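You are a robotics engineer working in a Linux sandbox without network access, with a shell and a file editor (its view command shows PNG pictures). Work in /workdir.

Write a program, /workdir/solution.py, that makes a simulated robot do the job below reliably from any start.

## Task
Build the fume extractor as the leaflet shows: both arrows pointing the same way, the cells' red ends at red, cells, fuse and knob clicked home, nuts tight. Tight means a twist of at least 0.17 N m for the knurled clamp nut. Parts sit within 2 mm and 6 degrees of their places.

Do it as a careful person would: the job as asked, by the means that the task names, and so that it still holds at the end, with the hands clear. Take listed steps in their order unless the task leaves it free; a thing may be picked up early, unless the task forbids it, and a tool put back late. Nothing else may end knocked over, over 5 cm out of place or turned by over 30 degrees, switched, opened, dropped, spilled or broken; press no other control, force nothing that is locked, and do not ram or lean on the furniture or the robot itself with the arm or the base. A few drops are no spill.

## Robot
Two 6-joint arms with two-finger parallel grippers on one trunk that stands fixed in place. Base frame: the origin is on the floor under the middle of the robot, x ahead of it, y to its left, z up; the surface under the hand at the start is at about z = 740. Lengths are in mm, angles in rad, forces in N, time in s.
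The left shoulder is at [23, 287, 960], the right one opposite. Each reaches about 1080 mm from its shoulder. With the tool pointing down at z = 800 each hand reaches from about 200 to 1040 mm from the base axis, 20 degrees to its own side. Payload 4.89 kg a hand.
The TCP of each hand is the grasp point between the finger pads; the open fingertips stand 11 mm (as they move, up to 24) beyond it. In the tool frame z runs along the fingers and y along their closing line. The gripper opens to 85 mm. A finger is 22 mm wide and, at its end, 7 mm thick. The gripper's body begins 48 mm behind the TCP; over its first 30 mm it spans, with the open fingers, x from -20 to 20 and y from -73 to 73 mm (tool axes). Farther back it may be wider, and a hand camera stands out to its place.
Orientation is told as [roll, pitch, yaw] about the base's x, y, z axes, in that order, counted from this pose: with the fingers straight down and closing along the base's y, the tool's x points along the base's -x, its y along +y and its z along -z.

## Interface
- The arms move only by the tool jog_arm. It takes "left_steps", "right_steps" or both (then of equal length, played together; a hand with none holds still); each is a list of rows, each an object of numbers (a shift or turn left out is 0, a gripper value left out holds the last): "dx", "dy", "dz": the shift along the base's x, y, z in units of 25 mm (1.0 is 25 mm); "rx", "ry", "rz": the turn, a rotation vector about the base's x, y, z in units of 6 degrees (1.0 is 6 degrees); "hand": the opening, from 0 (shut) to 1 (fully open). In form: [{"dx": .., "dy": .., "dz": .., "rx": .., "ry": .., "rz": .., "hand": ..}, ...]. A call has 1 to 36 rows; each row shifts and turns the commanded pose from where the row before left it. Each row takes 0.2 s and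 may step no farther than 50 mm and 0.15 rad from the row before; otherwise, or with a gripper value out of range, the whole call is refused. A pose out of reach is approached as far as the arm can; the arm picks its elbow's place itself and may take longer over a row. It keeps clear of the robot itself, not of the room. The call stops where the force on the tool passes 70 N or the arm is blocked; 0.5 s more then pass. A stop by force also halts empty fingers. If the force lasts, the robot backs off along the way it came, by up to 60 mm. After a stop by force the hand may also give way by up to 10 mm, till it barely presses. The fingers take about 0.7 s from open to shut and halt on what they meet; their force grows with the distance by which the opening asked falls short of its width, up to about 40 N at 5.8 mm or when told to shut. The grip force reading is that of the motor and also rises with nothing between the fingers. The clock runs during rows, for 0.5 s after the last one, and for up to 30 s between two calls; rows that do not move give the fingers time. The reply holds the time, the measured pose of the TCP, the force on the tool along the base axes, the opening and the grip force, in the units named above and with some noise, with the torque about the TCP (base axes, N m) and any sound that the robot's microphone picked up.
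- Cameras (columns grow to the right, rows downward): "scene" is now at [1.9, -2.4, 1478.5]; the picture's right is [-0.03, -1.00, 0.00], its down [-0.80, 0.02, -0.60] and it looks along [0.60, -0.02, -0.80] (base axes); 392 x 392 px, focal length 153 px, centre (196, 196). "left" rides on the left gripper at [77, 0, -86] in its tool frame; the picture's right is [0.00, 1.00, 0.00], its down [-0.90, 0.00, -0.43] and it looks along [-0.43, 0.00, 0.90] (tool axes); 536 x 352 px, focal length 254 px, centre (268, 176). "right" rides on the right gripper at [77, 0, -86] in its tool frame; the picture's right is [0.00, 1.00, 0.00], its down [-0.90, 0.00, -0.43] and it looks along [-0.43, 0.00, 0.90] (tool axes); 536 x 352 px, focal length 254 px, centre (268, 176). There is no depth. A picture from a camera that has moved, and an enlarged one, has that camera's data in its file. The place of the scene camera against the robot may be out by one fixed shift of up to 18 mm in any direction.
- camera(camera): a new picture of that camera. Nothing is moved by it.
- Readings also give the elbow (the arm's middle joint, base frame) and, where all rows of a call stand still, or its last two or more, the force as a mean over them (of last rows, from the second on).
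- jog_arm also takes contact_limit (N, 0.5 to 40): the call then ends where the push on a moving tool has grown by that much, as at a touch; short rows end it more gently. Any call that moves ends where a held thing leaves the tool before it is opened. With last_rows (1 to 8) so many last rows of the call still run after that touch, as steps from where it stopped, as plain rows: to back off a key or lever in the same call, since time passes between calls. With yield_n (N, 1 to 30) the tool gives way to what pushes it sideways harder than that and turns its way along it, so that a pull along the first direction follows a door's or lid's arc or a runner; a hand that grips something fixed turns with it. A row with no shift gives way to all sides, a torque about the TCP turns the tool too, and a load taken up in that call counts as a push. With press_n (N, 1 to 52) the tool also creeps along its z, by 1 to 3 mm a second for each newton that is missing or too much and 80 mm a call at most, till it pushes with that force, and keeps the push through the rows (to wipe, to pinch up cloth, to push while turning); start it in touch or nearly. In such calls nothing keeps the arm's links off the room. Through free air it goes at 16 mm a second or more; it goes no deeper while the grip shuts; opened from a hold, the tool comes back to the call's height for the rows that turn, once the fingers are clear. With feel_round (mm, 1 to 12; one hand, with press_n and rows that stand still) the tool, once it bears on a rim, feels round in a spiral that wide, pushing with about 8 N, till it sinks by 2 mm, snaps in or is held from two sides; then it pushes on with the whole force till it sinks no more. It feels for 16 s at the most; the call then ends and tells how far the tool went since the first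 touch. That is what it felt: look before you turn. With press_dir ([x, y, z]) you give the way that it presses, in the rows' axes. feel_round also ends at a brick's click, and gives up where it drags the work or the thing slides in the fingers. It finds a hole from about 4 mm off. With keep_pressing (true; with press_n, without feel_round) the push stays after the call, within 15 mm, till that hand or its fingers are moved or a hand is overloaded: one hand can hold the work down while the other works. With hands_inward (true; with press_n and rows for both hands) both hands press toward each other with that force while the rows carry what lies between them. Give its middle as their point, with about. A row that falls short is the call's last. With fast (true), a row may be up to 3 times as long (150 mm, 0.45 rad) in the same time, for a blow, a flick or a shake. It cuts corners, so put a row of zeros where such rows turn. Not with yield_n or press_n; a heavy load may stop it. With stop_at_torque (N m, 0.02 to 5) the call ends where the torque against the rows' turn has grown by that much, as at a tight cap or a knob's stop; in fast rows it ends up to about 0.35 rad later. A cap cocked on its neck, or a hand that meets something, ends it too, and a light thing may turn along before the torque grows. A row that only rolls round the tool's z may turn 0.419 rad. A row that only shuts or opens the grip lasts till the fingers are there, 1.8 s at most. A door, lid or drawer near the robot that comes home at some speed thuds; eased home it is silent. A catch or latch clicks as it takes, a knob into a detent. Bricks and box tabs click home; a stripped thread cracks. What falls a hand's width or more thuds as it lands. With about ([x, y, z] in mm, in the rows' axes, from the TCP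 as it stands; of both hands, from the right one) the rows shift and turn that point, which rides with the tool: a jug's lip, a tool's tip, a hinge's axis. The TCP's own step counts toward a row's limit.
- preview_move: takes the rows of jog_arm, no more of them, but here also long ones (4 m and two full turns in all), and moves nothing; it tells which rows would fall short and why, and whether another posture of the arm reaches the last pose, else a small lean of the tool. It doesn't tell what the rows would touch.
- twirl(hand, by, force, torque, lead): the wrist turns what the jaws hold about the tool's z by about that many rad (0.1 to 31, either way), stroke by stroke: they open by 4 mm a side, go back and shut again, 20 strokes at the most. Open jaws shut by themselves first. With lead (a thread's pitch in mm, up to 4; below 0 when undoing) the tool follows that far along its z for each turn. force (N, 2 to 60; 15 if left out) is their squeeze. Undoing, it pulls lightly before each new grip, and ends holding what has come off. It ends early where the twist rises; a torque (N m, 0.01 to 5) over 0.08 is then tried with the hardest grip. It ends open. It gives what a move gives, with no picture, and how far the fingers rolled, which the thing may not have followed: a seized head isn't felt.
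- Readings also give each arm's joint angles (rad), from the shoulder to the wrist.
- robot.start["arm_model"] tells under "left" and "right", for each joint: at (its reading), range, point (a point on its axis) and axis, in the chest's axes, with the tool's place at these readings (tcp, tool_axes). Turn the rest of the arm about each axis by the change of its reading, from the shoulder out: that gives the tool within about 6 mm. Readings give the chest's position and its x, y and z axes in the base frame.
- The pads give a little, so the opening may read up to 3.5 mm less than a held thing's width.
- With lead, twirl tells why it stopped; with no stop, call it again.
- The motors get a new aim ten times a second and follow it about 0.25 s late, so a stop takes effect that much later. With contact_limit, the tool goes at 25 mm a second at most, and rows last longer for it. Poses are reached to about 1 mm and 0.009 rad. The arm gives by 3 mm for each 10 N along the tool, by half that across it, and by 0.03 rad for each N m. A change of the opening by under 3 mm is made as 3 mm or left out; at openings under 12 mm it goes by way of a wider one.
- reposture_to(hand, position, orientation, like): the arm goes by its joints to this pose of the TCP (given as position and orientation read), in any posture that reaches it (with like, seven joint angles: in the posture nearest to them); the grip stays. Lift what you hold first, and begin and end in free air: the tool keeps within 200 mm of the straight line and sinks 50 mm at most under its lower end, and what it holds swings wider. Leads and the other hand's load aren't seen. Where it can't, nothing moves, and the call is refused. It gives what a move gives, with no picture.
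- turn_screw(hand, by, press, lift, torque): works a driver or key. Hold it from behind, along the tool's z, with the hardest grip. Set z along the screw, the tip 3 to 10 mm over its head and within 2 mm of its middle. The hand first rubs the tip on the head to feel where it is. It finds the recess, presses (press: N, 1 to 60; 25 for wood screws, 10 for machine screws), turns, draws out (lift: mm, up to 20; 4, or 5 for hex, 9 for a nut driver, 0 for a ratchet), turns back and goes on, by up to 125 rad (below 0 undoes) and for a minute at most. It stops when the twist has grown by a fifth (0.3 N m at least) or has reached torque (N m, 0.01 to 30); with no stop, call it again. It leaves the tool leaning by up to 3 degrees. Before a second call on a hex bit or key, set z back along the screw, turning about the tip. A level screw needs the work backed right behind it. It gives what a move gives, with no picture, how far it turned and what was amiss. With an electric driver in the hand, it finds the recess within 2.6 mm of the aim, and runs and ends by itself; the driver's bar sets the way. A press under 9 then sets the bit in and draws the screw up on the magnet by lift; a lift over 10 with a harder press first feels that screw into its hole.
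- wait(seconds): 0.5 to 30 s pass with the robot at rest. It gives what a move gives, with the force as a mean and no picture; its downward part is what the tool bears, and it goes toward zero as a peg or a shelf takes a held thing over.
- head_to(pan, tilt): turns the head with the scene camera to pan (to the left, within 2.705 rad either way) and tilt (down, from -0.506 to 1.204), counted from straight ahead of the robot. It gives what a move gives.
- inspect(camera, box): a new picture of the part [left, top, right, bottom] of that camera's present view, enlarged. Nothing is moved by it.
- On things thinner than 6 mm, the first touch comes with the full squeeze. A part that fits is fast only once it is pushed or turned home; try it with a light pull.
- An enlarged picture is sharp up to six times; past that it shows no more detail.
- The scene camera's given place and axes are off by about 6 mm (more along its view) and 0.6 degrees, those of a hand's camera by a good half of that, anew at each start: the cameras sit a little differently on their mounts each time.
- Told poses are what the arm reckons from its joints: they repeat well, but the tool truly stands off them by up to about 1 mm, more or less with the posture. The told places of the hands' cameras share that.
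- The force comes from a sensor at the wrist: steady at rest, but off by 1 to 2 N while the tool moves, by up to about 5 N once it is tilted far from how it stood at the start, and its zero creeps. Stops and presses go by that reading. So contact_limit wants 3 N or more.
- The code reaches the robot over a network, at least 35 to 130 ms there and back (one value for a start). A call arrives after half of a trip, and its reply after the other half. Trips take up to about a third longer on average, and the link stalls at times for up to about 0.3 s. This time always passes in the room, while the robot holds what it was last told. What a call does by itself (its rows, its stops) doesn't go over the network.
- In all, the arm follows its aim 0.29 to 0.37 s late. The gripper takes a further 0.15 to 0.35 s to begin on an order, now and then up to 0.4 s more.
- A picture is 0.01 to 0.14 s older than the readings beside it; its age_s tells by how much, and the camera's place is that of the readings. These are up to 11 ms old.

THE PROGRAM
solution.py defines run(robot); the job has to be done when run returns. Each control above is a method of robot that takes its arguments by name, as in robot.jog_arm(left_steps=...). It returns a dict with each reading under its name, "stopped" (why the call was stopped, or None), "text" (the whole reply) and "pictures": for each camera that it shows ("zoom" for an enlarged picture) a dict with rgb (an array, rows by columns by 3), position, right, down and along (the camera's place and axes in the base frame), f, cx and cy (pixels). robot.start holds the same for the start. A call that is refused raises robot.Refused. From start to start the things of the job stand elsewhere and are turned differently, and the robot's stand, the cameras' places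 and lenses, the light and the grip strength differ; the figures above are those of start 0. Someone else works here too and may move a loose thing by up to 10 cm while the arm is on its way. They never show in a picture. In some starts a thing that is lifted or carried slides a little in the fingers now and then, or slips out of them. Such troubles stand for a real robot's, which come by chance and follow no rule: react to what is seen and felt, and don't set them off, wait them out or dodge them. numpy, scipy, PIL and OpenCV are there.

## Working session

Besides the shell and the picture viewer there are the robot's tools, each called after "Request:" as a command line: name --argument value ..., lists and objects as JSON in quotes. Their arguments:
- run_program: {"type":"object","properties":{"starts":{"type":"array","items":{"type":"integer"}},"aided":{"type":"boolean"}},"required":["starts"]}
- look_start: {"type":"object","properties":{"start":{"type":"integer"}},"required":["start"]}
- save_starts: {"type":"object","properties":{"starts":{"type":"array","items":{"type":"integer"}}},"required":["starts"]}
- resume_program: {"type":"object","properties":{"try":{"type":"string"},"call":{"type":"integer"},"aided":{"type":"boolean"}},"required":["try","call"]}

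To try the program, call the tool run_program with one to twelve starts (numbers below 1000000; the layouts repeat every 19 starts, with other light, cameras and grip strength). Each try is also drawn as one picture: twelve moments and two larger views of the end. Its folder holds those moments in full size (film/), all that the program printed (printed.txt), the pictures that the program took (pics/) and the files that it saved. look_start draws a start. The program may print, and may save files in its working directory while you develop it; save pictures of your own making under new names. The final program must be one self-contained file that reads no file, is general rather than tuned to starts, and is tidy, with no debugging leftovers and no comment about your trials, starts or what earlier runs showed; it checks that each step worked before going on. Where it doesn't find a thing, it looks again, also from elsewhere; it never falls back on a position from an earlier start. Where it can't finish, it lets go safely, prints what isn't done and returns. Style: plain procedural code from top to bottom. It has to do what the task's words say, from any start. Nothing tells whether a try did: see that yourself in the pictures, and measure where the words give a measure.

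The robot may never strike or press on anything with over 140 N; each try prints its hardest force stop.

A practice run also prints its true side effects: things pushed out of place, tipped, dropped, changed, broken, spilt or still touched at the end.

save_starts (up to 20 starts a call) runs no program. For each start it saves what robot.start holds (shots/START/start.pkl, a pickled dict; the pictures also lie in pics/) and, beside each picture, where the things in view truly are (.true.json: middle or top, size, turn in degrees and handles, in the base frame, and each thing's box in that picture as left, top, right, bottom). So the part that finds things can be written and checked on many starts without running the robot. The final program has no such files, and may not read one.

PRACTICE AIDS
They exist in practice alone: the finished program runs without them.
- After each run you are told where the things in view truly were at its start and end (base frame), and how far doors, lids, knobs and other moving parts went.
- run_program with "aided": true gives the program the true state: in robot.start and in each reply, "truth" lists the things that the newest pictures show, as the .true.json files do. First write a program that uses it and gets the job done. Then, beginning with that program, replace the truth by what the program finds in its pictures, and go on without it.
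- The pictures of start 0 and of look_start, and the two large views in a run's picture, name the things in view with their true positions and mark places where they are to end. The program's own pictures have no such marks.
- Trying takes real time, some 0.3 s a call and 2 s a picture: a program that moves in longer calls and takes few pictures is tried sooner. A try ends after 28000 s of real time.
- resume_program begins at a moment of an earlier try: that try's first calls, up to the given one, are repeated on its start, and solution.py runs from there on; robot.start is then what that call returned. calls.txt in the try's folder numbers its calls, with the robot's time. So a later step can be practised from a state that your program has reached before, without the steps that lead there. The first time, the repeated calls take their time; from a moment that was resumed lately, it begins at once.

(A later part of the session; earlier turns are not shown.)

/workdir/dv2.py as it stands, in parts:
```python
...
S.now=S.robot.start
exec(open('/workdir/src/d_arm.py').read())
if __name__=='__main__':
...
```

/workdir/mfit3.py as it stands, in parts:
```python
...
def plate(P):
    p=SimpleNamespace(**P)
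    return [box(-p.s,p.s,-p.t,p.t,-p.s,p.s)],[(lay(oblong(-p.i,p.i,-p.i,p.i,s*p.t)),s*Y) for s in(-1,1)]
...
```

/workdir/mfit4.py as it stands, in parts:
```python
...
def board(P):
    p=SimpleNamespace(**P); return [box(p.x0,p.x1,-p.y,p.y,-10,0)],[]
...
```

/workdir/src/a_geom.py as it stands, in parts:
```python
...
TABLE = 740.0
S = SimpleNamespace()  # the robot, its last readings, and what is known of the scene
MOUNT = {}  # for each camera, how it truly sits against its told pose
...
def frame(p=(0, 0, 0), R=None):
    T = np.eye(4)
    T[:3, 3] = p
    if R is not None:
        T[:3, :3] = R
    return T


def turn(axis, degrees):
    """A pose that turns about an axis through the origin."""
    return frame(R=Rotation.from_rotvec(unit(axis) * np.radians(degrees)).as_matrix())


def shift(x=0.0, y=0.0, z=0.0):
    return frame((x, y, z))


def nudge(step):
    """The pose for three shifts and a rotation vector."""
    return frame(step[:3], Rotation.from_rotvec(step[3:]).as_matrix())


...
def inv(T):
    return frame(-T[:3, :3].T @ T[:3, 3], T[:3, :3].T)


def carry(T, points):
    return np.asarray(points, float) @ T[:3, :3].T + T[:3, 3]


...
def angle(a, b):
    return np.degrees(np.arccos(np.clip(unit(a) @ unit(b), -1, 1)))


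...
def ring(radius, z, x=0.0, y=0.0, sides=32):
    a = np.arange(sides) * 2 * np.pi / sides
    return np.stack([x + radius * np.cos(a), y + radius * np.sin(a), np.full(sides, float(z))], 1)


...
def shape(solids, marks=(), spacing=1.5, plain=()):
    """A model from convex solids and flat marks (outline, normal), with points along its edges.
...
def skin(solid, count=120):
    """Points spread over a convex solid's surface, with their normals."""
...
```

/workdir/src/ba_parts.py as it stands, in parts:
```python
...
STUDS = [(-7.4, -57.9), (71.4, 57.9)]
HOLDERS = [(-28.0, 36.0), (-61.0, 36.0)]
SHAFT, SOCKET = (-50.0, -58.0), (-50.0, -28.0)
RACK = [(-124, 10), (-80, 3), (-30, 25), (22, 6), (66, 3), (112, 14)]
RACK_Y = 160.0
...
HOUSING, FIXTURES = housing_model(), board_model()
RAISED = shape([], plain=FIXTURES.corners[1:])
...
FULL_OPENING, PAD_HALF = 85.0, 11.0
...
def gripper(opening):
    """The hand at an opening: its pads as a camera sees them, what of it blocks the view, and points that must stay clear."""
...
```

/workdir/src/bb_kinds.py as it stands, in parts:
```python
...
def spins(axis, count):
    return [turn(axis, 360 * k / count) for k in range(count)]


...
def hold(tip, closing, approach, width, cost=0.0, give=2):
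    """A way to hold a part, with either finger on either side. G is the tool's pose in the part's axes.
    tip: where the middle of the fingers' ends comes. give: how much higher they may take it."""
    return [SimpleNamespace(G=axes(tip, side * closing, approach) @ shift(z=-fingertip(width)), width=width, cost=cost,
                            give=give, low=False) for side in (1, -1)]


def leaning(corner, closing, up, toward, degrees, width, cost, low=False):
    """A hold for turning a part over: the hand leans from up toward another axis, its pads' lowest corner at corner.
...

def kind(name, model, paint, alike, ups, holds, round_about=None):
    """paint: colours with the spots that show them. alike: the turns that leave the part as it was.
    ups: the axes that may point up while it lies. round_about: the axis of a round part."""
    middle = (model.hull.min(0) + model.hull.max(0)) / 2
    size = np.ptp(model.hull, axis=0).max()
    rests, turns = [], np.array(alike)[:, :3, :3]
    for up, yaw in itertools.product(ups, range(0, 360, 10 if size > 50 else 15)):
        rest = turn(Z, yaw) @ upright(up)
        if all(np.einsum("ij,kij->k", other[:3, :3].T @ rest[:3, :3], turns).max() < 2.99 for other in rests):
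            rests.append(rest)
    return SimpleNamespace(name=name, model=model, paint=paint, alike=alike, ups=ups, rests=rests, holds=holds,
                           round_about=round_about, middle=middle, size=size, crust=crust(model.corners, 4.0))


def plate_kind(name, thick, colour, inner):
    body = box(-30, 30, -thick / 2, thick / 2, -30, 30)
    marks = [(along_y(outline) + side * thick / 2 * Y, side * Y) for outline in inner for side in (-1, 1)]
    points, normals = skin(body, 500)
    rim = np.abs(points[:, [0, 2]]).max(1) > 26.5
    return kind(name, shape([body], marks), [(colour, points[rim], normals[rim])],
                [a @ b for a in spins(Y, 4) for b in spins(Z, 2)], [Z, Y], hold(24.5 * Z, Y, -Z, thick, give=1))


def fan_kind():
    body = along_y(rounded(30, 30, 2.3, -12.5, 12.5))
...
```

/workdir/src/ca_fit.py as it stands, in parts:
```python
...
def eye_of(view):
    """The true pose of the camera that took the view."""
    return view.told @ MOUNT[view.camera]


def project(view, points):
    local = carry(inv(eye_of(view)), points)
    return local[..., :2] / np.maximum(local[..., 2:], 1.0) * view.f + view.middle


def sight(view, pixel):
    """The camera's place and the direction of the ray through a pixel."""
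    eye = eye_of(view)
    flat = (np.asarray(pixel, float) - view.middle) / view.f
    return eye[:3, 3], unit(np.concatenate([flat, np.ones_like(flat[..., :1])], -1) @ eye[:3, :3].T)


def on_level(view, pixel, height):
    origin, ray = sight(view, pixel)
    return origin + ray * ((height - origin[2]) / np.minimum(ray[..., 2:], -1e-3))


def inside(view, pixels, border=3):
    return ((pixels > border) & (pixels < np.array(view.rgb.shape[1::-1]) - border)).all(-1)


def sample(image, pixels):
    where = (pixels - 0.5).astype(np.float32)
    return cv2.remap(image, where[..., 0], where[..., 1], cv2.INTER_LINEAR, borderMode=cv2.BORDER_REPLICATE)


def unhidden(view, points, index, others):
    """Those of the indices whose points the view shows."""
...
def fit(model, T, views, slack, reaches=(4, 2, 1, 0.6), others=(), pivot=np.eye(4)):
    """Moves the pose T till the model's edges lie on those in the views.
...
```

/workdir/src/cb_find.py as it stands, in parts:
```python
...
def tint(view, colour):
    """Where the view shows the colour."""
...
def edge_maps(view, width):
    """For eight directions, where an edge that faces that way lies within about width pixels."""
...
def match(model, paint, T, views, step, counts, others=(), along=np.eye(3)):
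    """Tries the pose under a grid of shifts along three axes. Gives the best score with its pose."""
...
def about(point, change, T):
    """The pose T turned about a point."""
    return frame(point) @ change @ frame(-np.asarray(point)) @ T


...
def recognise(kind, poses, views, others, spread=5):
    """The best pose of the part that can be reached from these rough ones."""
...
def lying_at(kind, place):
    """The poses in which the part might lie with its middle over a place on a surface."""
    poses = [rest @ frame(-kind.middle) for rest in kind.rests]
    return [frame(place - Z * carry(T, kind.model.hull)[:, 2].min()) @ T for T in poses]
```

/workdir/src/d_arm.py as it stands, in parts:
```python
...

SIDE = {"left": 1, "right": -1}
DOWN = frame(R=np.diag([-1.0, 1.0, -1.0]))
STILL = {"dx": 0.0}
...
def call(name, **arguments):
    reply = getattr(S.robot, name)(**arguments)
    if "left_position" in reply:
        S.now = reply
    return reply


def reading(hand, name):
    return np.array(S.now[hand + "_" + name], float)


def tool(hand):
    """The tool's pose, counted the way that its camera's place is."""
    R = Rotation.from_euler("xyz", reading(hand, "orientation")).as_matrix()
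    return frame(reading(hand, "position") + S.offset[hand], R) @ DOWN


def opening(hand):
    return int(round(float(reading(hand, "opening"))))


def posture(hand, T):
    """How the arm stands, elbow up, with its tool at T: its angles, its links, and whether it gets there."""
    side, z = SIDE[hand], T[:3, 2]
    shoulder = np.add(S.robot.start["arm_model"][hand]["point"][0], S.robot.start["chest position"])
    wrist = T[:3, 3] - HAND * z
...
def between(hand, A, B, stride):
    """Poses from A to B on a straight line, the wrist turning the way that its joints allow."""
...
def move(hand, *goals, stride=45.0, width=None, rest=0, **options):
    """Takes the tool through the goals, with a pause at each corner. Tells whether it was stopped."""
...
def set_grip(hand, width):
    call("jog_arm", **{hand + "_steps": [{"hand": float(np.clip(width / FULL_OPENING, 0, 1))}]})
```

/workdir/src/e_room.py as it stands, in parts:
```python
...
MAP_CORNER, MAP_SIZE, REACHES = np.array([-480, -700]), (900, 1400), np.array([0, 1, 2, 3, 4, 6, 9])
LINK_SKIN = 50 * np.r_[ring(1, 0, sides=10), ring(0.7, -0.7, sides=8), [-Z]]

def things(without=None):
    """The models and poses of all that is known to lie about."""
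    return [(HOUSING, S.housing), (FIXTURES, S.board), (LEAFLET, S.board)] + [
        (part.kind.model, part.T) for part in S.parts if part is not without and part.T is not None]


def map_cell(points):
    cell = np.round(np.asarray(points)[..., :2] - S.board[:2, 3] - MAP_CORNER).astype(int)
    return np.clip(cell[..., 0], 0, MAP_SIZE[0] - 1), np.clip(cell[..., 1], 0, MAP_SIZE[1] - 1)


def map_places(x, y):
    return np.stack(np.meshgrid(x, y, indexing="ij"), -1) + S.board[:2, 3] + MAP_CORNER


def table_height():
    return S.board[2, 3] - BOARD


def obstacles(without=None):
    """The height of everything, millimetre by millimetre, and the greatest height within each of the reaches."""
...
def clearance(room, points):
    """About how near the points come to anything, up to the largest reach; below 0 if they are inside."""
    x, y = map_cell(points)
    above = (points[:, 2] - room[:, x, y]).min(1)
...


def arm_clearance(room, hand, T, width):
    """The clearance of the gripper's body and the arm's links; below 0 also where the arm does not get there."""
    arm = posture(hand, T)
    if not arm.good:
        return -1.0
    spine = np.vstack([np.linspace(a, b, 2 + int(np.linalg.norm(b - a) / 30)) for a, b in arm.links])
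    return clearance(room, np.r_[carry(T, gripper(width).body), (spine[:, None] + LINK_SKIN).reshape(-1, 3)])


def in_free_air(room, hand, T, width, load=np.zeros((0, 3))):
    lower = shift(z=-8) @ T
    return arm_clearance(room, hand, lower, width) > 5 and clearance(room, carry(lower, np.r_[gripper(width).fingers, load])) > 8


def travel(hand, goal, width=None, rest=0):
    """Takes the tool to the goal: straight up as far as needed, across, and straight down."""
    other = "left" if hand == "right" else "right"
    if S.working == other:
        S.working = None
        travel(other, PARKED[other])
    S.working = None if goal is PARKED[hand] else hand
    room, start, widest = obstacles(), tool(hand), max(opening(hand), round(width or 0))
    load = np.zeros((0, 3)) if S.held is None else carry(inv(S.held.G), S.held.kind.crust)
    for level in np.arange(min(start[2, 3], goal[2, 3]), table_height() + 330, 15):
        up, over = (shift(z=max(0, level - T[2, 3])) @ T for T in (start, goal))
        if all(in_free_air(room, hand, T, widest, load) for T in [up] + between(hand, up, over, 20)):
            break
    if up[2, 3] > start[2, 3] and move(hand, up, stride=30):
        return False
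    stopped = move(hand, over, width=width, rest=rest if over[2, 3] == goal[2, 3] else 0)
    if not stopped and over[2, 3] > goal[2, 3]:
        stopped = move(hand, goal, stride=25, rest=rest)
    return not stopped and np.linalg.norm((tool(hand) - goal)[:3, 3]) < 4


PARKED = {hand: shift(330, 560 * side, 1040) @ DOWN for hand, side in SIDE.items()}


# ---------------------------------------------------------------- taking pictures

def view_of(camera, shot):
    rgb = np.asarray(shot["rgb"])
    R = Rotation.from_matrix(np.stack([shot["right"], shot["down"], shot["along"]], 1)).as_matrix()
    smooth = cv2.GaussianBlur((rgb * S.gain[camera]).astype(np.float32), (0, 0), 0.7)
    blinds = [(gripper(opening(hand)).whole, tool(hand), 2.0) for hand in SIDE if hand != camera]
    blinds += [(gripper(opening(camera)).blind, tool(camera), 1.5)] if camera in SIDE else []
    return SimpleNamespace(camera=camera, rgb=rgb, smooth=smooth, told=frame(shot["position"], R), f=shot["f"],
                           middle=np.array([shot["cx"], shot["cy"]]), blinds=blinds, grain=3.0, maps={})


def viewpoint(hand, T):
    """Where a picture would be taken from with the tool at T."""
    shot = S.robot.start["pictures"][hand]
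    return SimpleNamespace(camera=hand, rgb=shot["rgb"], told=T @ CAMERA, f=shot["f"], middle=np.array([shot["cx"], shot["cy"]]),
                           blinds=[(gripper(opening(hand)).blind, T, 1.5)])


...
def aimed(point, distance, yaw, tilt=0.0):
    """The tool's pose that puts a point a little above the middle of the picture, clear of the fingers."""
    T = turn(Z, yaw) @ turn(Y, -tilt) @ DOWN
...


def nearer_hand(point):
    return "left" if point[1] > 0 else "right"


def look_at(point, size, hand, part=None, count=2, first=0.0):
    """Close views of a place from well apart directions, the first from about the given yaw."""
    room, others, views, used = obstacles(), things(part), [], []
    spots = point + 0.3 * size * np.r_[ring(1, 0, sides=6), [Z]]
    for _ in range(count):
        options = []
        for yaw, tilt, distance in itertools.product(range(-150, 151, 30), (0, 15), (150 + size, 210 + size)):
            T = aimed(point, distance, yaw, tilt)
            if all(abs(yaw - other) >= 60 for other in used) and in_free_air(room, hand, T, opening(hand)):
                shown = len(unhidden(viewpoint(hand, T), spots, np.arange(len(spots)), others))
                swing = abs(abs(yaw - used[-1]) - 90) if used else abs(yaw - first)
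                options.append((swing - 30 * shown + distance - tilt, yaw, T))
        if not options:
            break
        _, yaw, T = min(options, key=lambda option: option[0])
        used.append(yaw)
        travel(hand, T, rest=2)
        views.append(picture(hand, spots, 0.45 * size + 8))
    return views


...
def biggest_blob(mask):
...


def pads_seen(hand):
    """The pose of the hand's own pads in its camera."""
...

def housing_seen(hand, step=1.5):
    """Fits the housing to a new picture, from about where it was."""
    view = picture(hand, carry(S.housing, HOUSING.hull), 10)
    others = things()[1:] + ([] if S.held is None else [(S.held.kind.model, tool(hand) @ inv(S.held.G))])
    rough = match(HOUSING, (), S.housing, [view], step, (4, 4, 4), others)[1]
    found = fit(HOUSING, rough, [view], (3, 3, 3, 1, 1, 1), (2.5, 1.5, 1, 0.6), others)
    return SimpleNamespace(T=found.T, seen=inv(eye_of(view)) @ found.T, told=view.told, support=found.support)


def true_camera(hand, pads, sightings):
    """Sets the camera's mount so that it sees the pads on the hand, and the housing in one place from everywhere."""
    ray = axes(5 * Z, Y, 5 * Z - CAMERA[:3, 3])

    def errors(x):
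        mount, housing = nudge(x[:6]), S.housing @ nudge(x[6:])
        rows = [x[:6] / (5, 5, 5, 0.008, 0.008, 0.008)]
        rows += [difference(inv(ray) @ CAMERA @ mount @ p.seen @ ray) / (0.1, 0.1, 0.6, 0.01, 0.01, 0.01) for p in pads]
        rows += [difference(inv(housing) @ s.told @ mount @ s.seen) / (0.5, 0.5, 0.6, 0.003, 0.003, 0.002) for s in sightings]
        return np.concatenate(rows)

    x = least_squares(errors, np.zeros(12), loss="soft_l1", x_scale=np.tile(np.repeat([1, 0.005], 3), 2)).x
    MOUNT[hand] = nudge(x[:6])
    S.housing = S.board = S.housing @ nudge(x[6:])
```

View /workdir/pics/a.png

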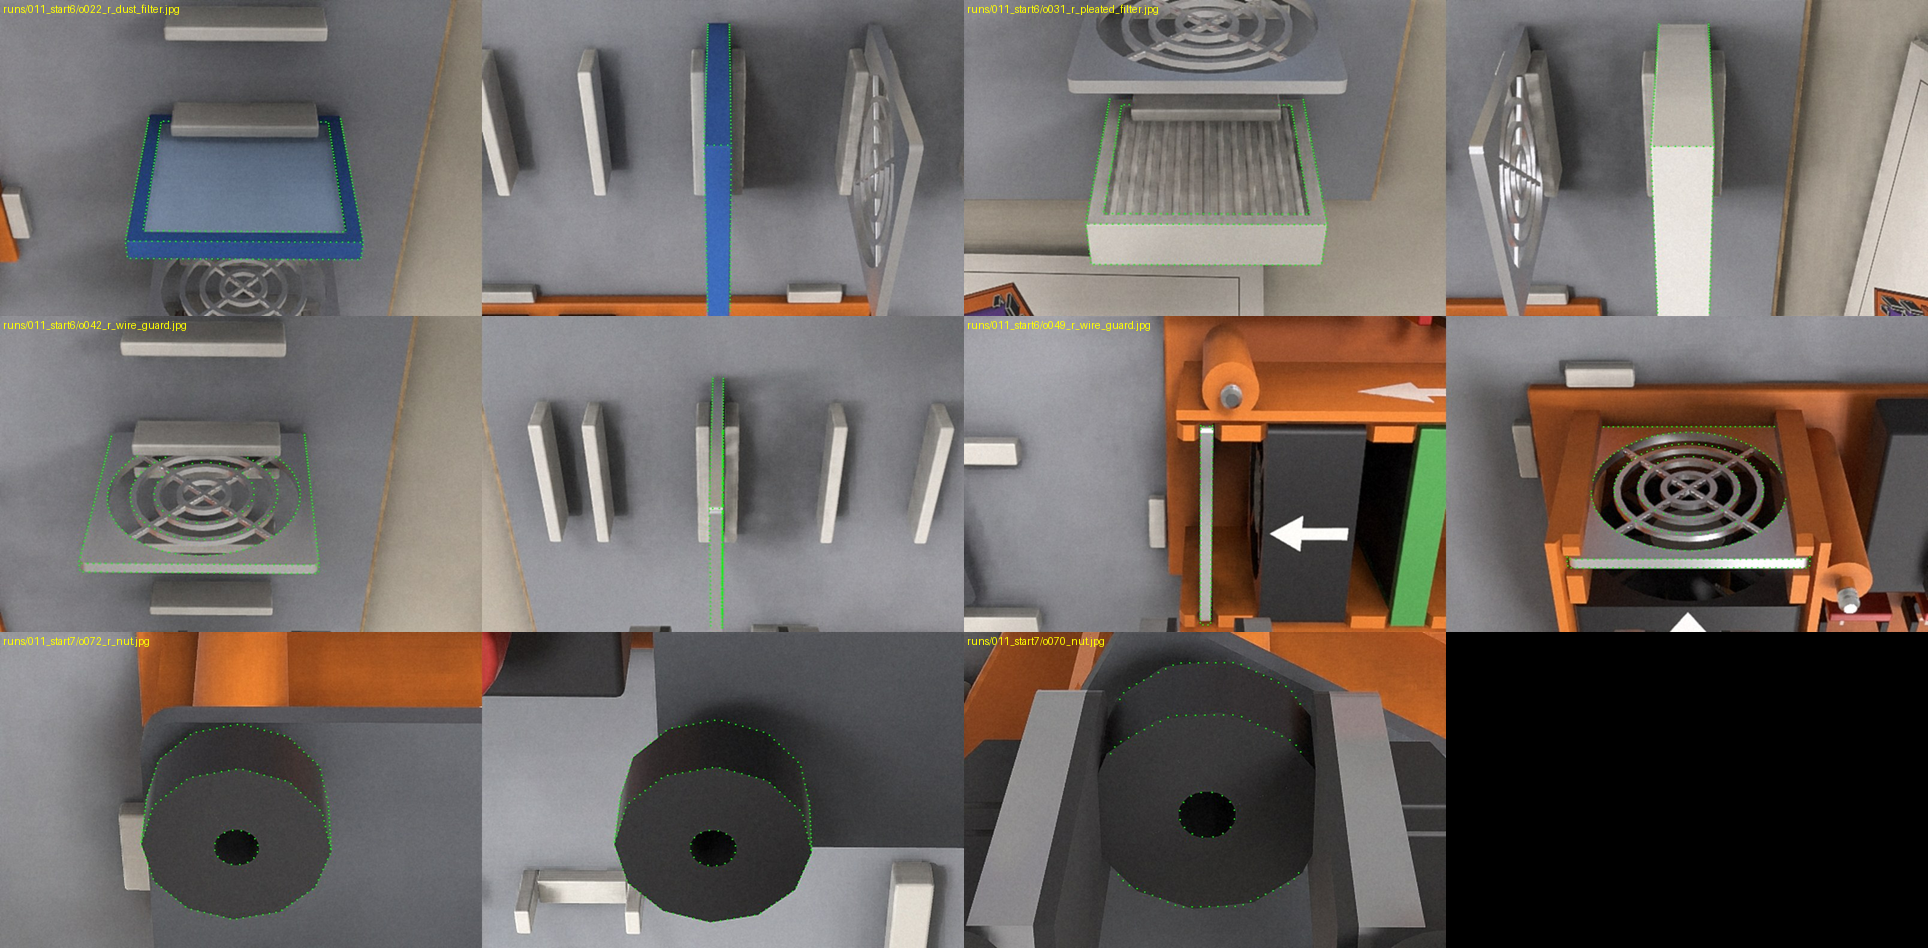

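```bash
cd /workdir && cp -r src src_old1 && python3 - <<'E'
import re
def sub(path, old, new, count=1):
    s=open(path).read(); assert s.count(old)>=1, (path, old); open(path,'w').write(s.replace(old,new,count))

# ---- kinds
sub('src/bb_kinds.py','''    rim = np.abs(points[:, [0, 2]]).max(1) > 26.5
    return kind(name, shape([body], marks), [(colour, points[rim], normals[rim])],
                [a @ b for a in spins(Y, 4) for b in spins(Z, 2)], [Z, Y], hold(24.5 * Z, Y, -Z, thick, give=1))''',
'''    rim = np.abs(points[:, [0, 2]]).max(1) > 26.5
    holds = hold(15 * Z, Y, -Z, thick, give=10)
    for degrees in (40, 50):
        holds += leaning(25 * Z + (1 - thick / 2) * Y, X, Y, Z, degrees, 60, 40, low=thick < 8)
    return kind(name, shape([body], marks), [(colour, points[rim], normals[rim])],
                [a @ b for a in spins(Y, 4) for b in spins(Z, 2)], [Z, Y], holds, thick=thick)''')
sub('src/bb_kinds.py','''def kind(name, model, paint, alike, ups, holds, round_about=None):
    """paint: colours with the spots that show them. alike: the turns that leave the part as it was.
    ups: the axes that may point up while it lies. round_about: the axis of a round part."""''',
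'''def kind(name, model, paint, alike, ups, holds, round_about=None, thick=None):
    """paint: colours with the spots that show them. alike: the turns that leave the part as it was.
    ups: the axes that may point up while it lies. round_about: the axis of a round part. thick: that of a plate."""''')
sub('src/bb_kinds.py','round_about=round_about, middle=middle','round_about=round_about, thick=thick, middle=middle')
sub('src/ba_parts.py','HOLDERS = [(-28.0, 36.0), (-61.0, 36.0)]','HOLDERS = [(-28.0, 36.0), (-61.0, 36.0)]')

# ---- arm
sub('src/d_arm.py','''SIDE = {"left": 1, "right": -1}
''','''SIDE, OTHER = {"left": 1, "right": -1}, {"left": "right", "right": "left"}
''')
sub('src/d_arm.py','''        S.now = reply
    return reply''','''        S.now = reply
    S.clicks += any(line.startswith("heard") and ("snap" in line or "click" in line) for line in reply["text"].splitlines())
    return reply''')
sub('src/d_arm.py','''def opening(hand):
    return int(round(float(reading(hand, "opening"))))
''','''def opening(hand):
    return int(round(float(reading(hand, "opening"))))


def jaws(hand):
    """How far apart the pads' faces are."""
    return round(S.held.width) if S.held is not None and S.held.hand == hand else max(0, opening(hand))
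''')
open('src/d_arm.py','a').write('''

def press(hand, forces):
    """Presses straight down with one force after another till something clicks, then eases off. Tells whether it clicked."""
    clicks, rows = S.clicks, {hand + "_steps": [STILL] * 7}
    for force in forces:
        if S.clicks == clicks:
            call("jog_arm", **rows, press_n=force, press_dir=[0, 0, -1])
    call("jog_arm", **rows, press_n=2, press_dir=[0, 0, -1])
    return S.clicks > clicks
''')

# ---- room
s=open('src/e_room.py').read()
a=s.index('def arm_clearance'); b=s.index('# ---------------------------------------------------------------- taking pictures')
s=s[:a]+'''def arm_clearance(room, hand, T, width):
    """The clearance of the gripper's body and the arm's links; below 0 also where the arm cannot or may not go."""
    arm = posture(hand, T)
    if not arm.good:
        return -1.0
    spine = np.vstack([np.linspace(a, b, 2 + int(np.linalg.norm(b - a) / 30)) for a, b in arm.links])
    points = np.r_[carry(T, gripper(width).body), (spine[:, None] + LINK_SKIN).reshape(-1, 3)]
    outward = SIDE[hand] * (points[:, 1] - S.board[1, 3])
    if outward.min() < -SHARED or outward.max() > SIDE_WALL or points[:, 0].max() > S.board[0, 3] + BACK_WALL:
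        return -1.0
    return clearance(room, points)


def in_free_air(room, hand, T, width, load=np.zeros((0, 3))):
    lower = shift(z=-8) @ T
    return arm_clearance(room, hand, lower, width) > 5 and clearance(room, carry(lower, np.r_[gripper(width).fingers, load])) > 8


def fly(hand, goal, width=None, rest=0):
    """Takes the tool to the goal: straight up as far as needed, across, and straight down. Tells whether it got there."""
    room, start, widest = obstacles(), tool(hand), max(jaws(hand), round(width or 0))
    load = np.zeros((0, 3)) if S.held is None else carry(inv(S.held.G), S.held.kind.crust)
    lowest = min(start[2, 3], goal[2, 3])
    for level in np.arange(lowest, max(lowest + 1, table_height() + 300), 15):
        up, over = (shift(z=max(0, level - T[2, 3])) @ T for T in (start, goal))
        if all(in_free_air(room, hand, T, widest, load) for T in [up] + between(hand, up, over, 20)):
            break
    if up[2, 3] > start[2, 3] and move(hand, up, stride=30):
        return False
    stopped = move(hand, over, width=width, rest=rest if over[2, 3] == goal[2, 3] else 0)
    if not stopped and over[2, 3] > goal[2, 3]:
        stopped = move(hand, goal, stride=25, rest=rest)
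    return not stopped and np.linalg.norm((tool(hand) - goal)[:3, 3]) < 4


def park(hand):
    """Takes the hand aside, to where its camera looks at the housing."""
    fly(hand, aimed(carry(S.board, 70 * Z), 650, -68 * SIDE[hand], 35), FULL_OPENING, rest=2)


def travel(hand, goal, width=None, rest=0):
    """Makes this the working hand, and takes it to the goal."""
    if S.working != hand:
        park(S.working)
        S.working = hand
    return fly(hand, goal, width, rest)


def approach(hand, goal, width=None):
    """Travels to the goal, the last of the way down slowly and ready to stop at a touch."""
    return travel(hand, shift(z=35) @ goal, width) and not move(hand, goal, stride=5, rest=2, contact_limit=10)


'''+s[b:]
s=s.replace('''LINK_SKIN =''','''SHARED, SIDE_WALL, BACK_WALL = 330.0, 735.0, 330.0  # how far from the board's middle an arm may go: across, outward, ahead
LINK_SKIN =''')
s=s.replace('''    blinds = [(gripper(opening(hand)).whole, tool(hand), 2.0) for hand in SIDE if hand != camera]
    blinds += [(gripper(opening(camera)).blind, tool(camera), 1.5)] if camera in SIDE else []
''','''    blinds = [(gripper(jaws(OTHER[camera])).whole, tool(OTHER[camera]), 1.0), (gripper(jaws(camera)).blind, tool(camera), 1.0)]
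''')
s=s.replace('blinds=[(gripper(opening(hand)).blind, T, 1.5)])','blinds=[(gripper(jaws(hand)).blind, T, 1.0)])')
s=s.replace('''def nearer_hand(point):
    return "left" if point[1] > 0 else "right"
''','''def hand_for(point):
    """The hand on the point's side, or the working one if the point is near the middle."""
    aside = point[1] - S.board[1, 3]
    return S.working if abs(aside) < 100 else "left" if aside > 0 else "right"
''')
s=s.replace('in_free_air(room, hand, T, opening(hand)):','in_free_air(room, hand, T, jaws(hand)):')
s=s.replace('''def look_at(point, size, hand, part=None, count=2, first=0.0):
    """Close views of a place from well apart directions, the first from about the given yaw."""
    room, others, views, used = obstacles(), things(part), [], []
    spots = point + 0.3 * size * np.r_[ring(1, 0, sides=6), [Z]]
    for _ in range(count):''','''def look_at(part):
    """Two close views of the part's place, from well apart directions."""
    point, size = carry(part.T, part.kind.middle), part.kind.size
    hand, room, others, views, used = hand_for(point), obstacles(), things(part), [], []
    spots = point + 0.3 * size * np.r_[ring(1, 0, sides=6), [Z]]
    for _ in range(2):''')
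s=s.replace('if used else abs(yaw - first)','if used else abs(yaw)')
a=s.index('def housing_seen'); b=s.index('def true_camera')
s=s[:a]+'''def housing_in(view, step, slack):
    """Fits the housing to the view, from about where it was."""
    others = things()[1:] + ([] if S.held is None else [(S.held.kind.model, held_pose())])
    rough = match(HOUSING, (), S.housing, [view], step, (4, 4, 4), others)[1]
    found = fit(HOUSING, rough, [view], (3, 3, 3, slack, slack, slack), (2.5, 1.5, 1, 0.6), others)
    return SimpleNamespace(T=found.T, seen=inv(eye_of(view)) @ found.T, told=view.told, support=found.support)


def housing_seen(hand, step):
    return housing_in(picture(hand, carry(S.housing, HOUSING.hull), 10), step, 1.0)


def check_housing():
    """Measures the housing anew with the working hand's camera. Tells whether it is still there."""
    found = housing_seen(S.working, 1.0)
    if found.support > 0.3:
        S.housing = found.T
    return found.support > 0.3


def side_views(points):
    """The waiting hand's view of the points, set right by where it shows the housing."""
    view = picture(OTHER[S.working], np.r_[points, carry(S.housing, HOUSING.hull)], 6)
    found = housing_in(view, 1.5, 0.3)
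    view.told = S.housing @ inv(found.T) @ view.told
    return [view] if found.support > 0.25 else []


'''+s[b:]
open('src/e_room.py','w').write(s)
E
cat > src/f_start.py <<'E'


def find_housing():
    """The housing's pose, if a hand's camera shows it from where it is."""
    paint = [("orange", *skin(HOUSING.corners[0])), ("black", *skin(HOUSING.corners[1]))]
    for view in sorted((picture(hand) for hand in SIDE), key=lambda view: -tint(view, "orange").sum()):
        pixel = biggest_blob(cv2.morphologyEx(tint(view, "orange"), cv2.MORPH_OPEN, np.ones((3, 3))))
        if pixel is not None:
            place = on_level(view, pixel, TABLE + 30) - 20 * Z
            rough = [match(HOUSING, paint, frame(place) @ turn(Z, yaw), [view], 5, (9, 9, 2)) for yaw in range(0, 360, 6)]
            T = match(HOUSING, paint, max(rough, key=lambda r: r[0])[1], [view], 2, (3, 3, 4))[1]
            found = fit(HOUSING, T, [view], (5, 5, 5, 0.5, 0.5, 3))
            if found.support > 0.25:
                return found.T
    return None


def wake(robot):
    S.robot, S.now, S.working, S.held, S.parts, S.misses, S.clicks = robot, robot.start, "left", None, [], [], 0
    S.offset = {hand: np.zeros(3) for hand in SIDE}
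    S.cloth = np.zeros(MAP_SIZE, np.float32)
    S.gain = {hand: 190 / np.median(np.reshape(robot.start["pictures"][hand]["rgb"][:200], (-1, 3)), 0) for hand in SIDE}
    MOUNT.update({hand: np.eye(4) for hand in SIDE})


def get_ready():
    """Finds the housing and trues both cameras on it. Tells whether that worked."""
    pads = {hand: [pads_seen(hand)] for hand in SIDE}
    S.housing = S.board = np.eye(4)
    for hand in SIDE:
        true_camera(hand, pads[hand], [])
    found = find_housing()
    for ahead, aside in ((560, 180), (460, 260), (660, 260)):
        if found is None:
            for hand in SIDE:
                move(hand, shift(ahead, SIDE[hand] * aside, TABLE + 380) @ DOWN, rest=2)
            found = find_housing()
    if found is None:
        return False
    S.housing = S.board = found
    for hand in ("right", "left"):
        sightings = []
        for yaw, tilt in ((-90, 0), (-45, 15), (0, 0), (45, 15), (90, 0)):
            goal = aimed(carry(S.housing, 30 * Z), 240, yaw, tilt)
            if in_free_air(obstacles(), hand, goal, 85) and travel(hand, goal, rest=3):
                sightings.append(housing_seen(hand, 2.0))
        sightings = [sighting for sighting in sightings if sighting.support > 0.3]
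        if len(sightings) < 2:
            return False
        set_grip(hand, 30)
        pads[hand].append(pads_seen(hand))
        set_grip(hand, FULL_OPENING)
        true_camera(hand, [p for p in pads[hand] if p.support > 0.3], sightings)
    return True


# ---------------------------------------------------------------- finding the loose parts

LOOKOUTS = [(-110, 0, 0), (10, 170, -70), (10, -170, 70), (-190, -200, -20), (-190, 200, 20),
            (50, 0, 110), (50, 0, -110), (60, 280, 10), (60, -280, -10), (-260, 0, 90)]


def loose_parts():
    return [part for part in S.parts if not part.built]


def silhouette(view, models, grow=2):
    """Where the view shows these models."""
    mask, eye = np.zeros(view.rgb.shape[:2], np.uint8), inv(eye_of(view))
    for model, T, *_ in models:
        for corners in model.corners:
            corners = carry(T, corners)
            if carry(eye, corners)[:, 2].min() > 5:
                cv2.fillConvexPoly(mask, cv2.convexHull(np.clip(project(view, corners), -9999, 9999).astype(np.int32)), 1)
    return cv2.dilate(mask, np.ones((2 * grow + 1,) * 2)) > 0


def cloth_in(view):
    """Large coloured patches that are no part of the kit."""
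    mask = (tint(view, "cloth") > tint(view, "blue")) & ~silhouette(view, things() + view.blinds)
    width = int(view.f * 22 / (view.told[2, 3] - table_height()))
    seeds = cv2.erode(mask.astype(np.uint8), np.ones((width, width))) > 0
    labels = cv2.connectedComponents(cv2.morphologyEx(mask.astype(np.uint8), cv2.MORPH_OPEN, np.ones((5, 5))))[1]
    return np.isin(labels, labels[seeds]) & (labels > 0)


def map_cloth(views):
    """Notes where cloth lies about, as heaps that rise from their edges."""
    places = map_places(np.arange(0, MAP_SIZE[0], 2), np.arange(0, MAP_SIZE[1], 2))
    points = np.dstack([places, np.full(places.shape[:2], table_height() + 3)])
    yes, no = np.zeros((2, *places.shape[:2]), bool)
    for view in views:
        pixels = project(view, points)
        shown = inside(view, pixels) & (sample(silhouette(view, things()[2:] + view.blinds).astype(np.uint8), pixels) == 0)
        cloth = sample(cloth_in(view).astype(np.uint8), pixels) > 0
        yes, no = yes | shown & cloth, no | shown & ~cloth
    inward = 2 * cv2.distanceTransform((yes & ~no).astype(np.uint8), cv2.DIST_L2, 3)
    S.cloth = cv2.resize(np.minimum(1.3 * inward, 75), MAP_SIZE[::-1])


def surface_under(view, pixel, heights, above):
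    """The place on the surface that a thing rests on, whose middle is seen at this pixel so far above it."""
    origin, ray = sight(view, pixel)
    points = origin + ray * np.arange(60, 1200, 2.0)[:, None]
    ground = heights[map_cell(points)]
    first = np.argmax(points[:, 2] < ground + above)
    return np.r_[points[first, :2], ground[first]]


def taken(point, within):
    """Whether a known part has its middle near the point."""
    return any(np.linalg.norm(carry(part.T, part.kind.middle) - point) < within for part in S.parts if part.T is not None)


def free_berths(kind):
    """The poses that a plate has in those places of the rack which fit it and hold no known part."""
    berths = [S.board @ shift(x, RACK_Y, 30) @ turn(Z, 90) for x, thick in RACK if thick == kind.thick]
    return [T for T in berths if not taken(T[:3, 3], 20)]


def signs_of(kind, view, in_housing):
    """How densely each place of the view shows the part's colour, or for a colourless one its edges, where nothing known is."""
    colour, width = kind.paint[0][0], kind.size * view.f / (view.told[2, 3] - table_height())
    known = things()[2:] + view.blinds
    if not in_housing and colour not in ("purple", "yellow", "green", "blue"):
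        known += [(HOUSING, S.housing)]
    free = ~silhouette(view, known) & (cv2.dilate(cloth_in(view).astype(np.uint8), np.ones((5, 5))) == 0)
    if colour not in ("plain", "pale"):
        return cv2.GaussianBlur(tint(view, colour) * free, (0, 0), 0.25 * width), width
    free &= ~silhouette(view, [(RAISED, S.board)], 3)
    edges = np.array([cv2.GaussianBlur(np.clip(facing, 0, None) * free, (0, 0), 0.35 * width) for facing in edge_maps(view, 1)])
    return 8 * np.minimum(edges[:4], edges[4:]).max(0), width


def likely_places(part, view, in_housing):
    """Places where the view suggests the part, the clearest and the nearest to its last place first."""
    kind, heights, places = part.kind, obstacles()[0], []
    dense, width = signs_of(kind, view, in_housing)
    for v, u in np.argwhere((dense > 0.06) & (dense == cv2.dilate(dense, np.ones((int(0.6 * width),) * 2)))):
        place = surface_under(view, (u + 0.5, v + 0.5), heights, min(kind.size / 4, 15))
        x, y, _ = carry(inv(S.board), place)
        if -410 < x < 220 and abs(y) < 450:
            places.append((dense[v, u] * np.exp(-(np.linalg.norm((place - part.last)[:2]) / 300) ** 2), place))
    return [T[:3, 3] - 30 * Z for T in free_berths(kind)] + [place for _, place in sorted(places, key=lambda p: -p[0])[:4]]


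def seek(part, view, in_housing):
    """Tries to recognise the part in enlarged pictures of the likely places."""
    kind = part.kind
    for place in likely_places(part, view, in_housing):
        spots = place + kind.size / 4 * ring(1, 1, sides=8)
        if len(unhidden(view, spots, np.arange(8), things())) < 4:
            continue
        close = picture(view.camera, spots, 0.5 * kind.size + 8)
        found = recognise(kind, lying_at(kind, place), [close], things(), 6)
        middle = carry(found.T, kind.middle)
        missed = any(other is kind and np.linalg.norm(point - middle) < 10 for other, point in S.misses)
        if found.worth > 0.35 and not missed and not taken(middle, 8):
            part.T, part.last = found.T, middle
            return


def survey(wanted):
    """Looks for all loose parts anew; for those of the wanted kind, from as many places as it takes."""
    views = []
    for part in loose_parts():
        part.T = None
    for count, (x, y, yaw) in enumerate(LOOKOUTS):
        missing = [part for part in loose_parts() if part.T is None and (count < 5 or part.kind is wanted)]
        if not missing and (count >= 3 or S.cloth.any()):
            return
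        point = carry(S.board, (x, y, 0))
        hand, goal = hand_for(point), aimed(point, 380, yaw, -10)
        if posture(hand, goal).good and travel(hand, goal, FULL_OPENING, rest=2):
            views.append(picture(hand))
            for part in missing:
                seek(part, views[-1], count >= 3)
            if count == 2:
                map_cloth(views)
    if any(part.T is None and part.kind is wanted for part in loose_parts()):
        S.misses.clear()


def steadied(kind, T):
    """The pose of a small part, set level if it is so within what can be measured."""
    up = max((side * T[:3, k] for side in (-1, 1) for k in range(3)), key=lambda axis: axis[2])
    if kind.size > 30 or angle(up, Z) > 2.5:
        return T
    return about(carry(T, kind.middle), nudge(np.r_[0, 0, 0, np.cross(up, Z)]), T)


def study(part):
    """Measures the part from close by. Tells whether it is where it was thought to be."""
    kind, middle = part.kind, carry(part.T, part.kind.middle)
    views, others = look_at(part), things(part)
    if views:
        place = np.r_[middle[:2], obstacles(part)[0][map_cell(middle)]]
        found = recognise(kind, [part.T], views, others, 3)
        other = recognise(kind, lying_at(kind, place) + [shift(z=up) @ part.T for up in (12, 24)], views, others, 5)
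        found = other if other.worth > found.worth + 0.03 else found
    part.T = None
    if not views or found.worth < 0.35 or taken(carry(found.T, kind.middle), 8):
        S.misses.append((kind, middle))
        return False
    part.T, part.worth, part.last = steadied(kind, found.T), found.worth, carry(found.T, kind.middle)
    return True
E
grep -n "pads\|set_grip" src_old1/f_start.py
```

```text
28:    pads = {hand: [pads_seen(hand)] for hand in SIDE}
31:        true_camera(hand, pads[hand], [])
43:        pads[hand].append(pads_seen(hand))
44:        true_camera(hand, [p for p in pads[hand] if p.support > 0.3], [s for s in sightings if s.support > 0.3])
```

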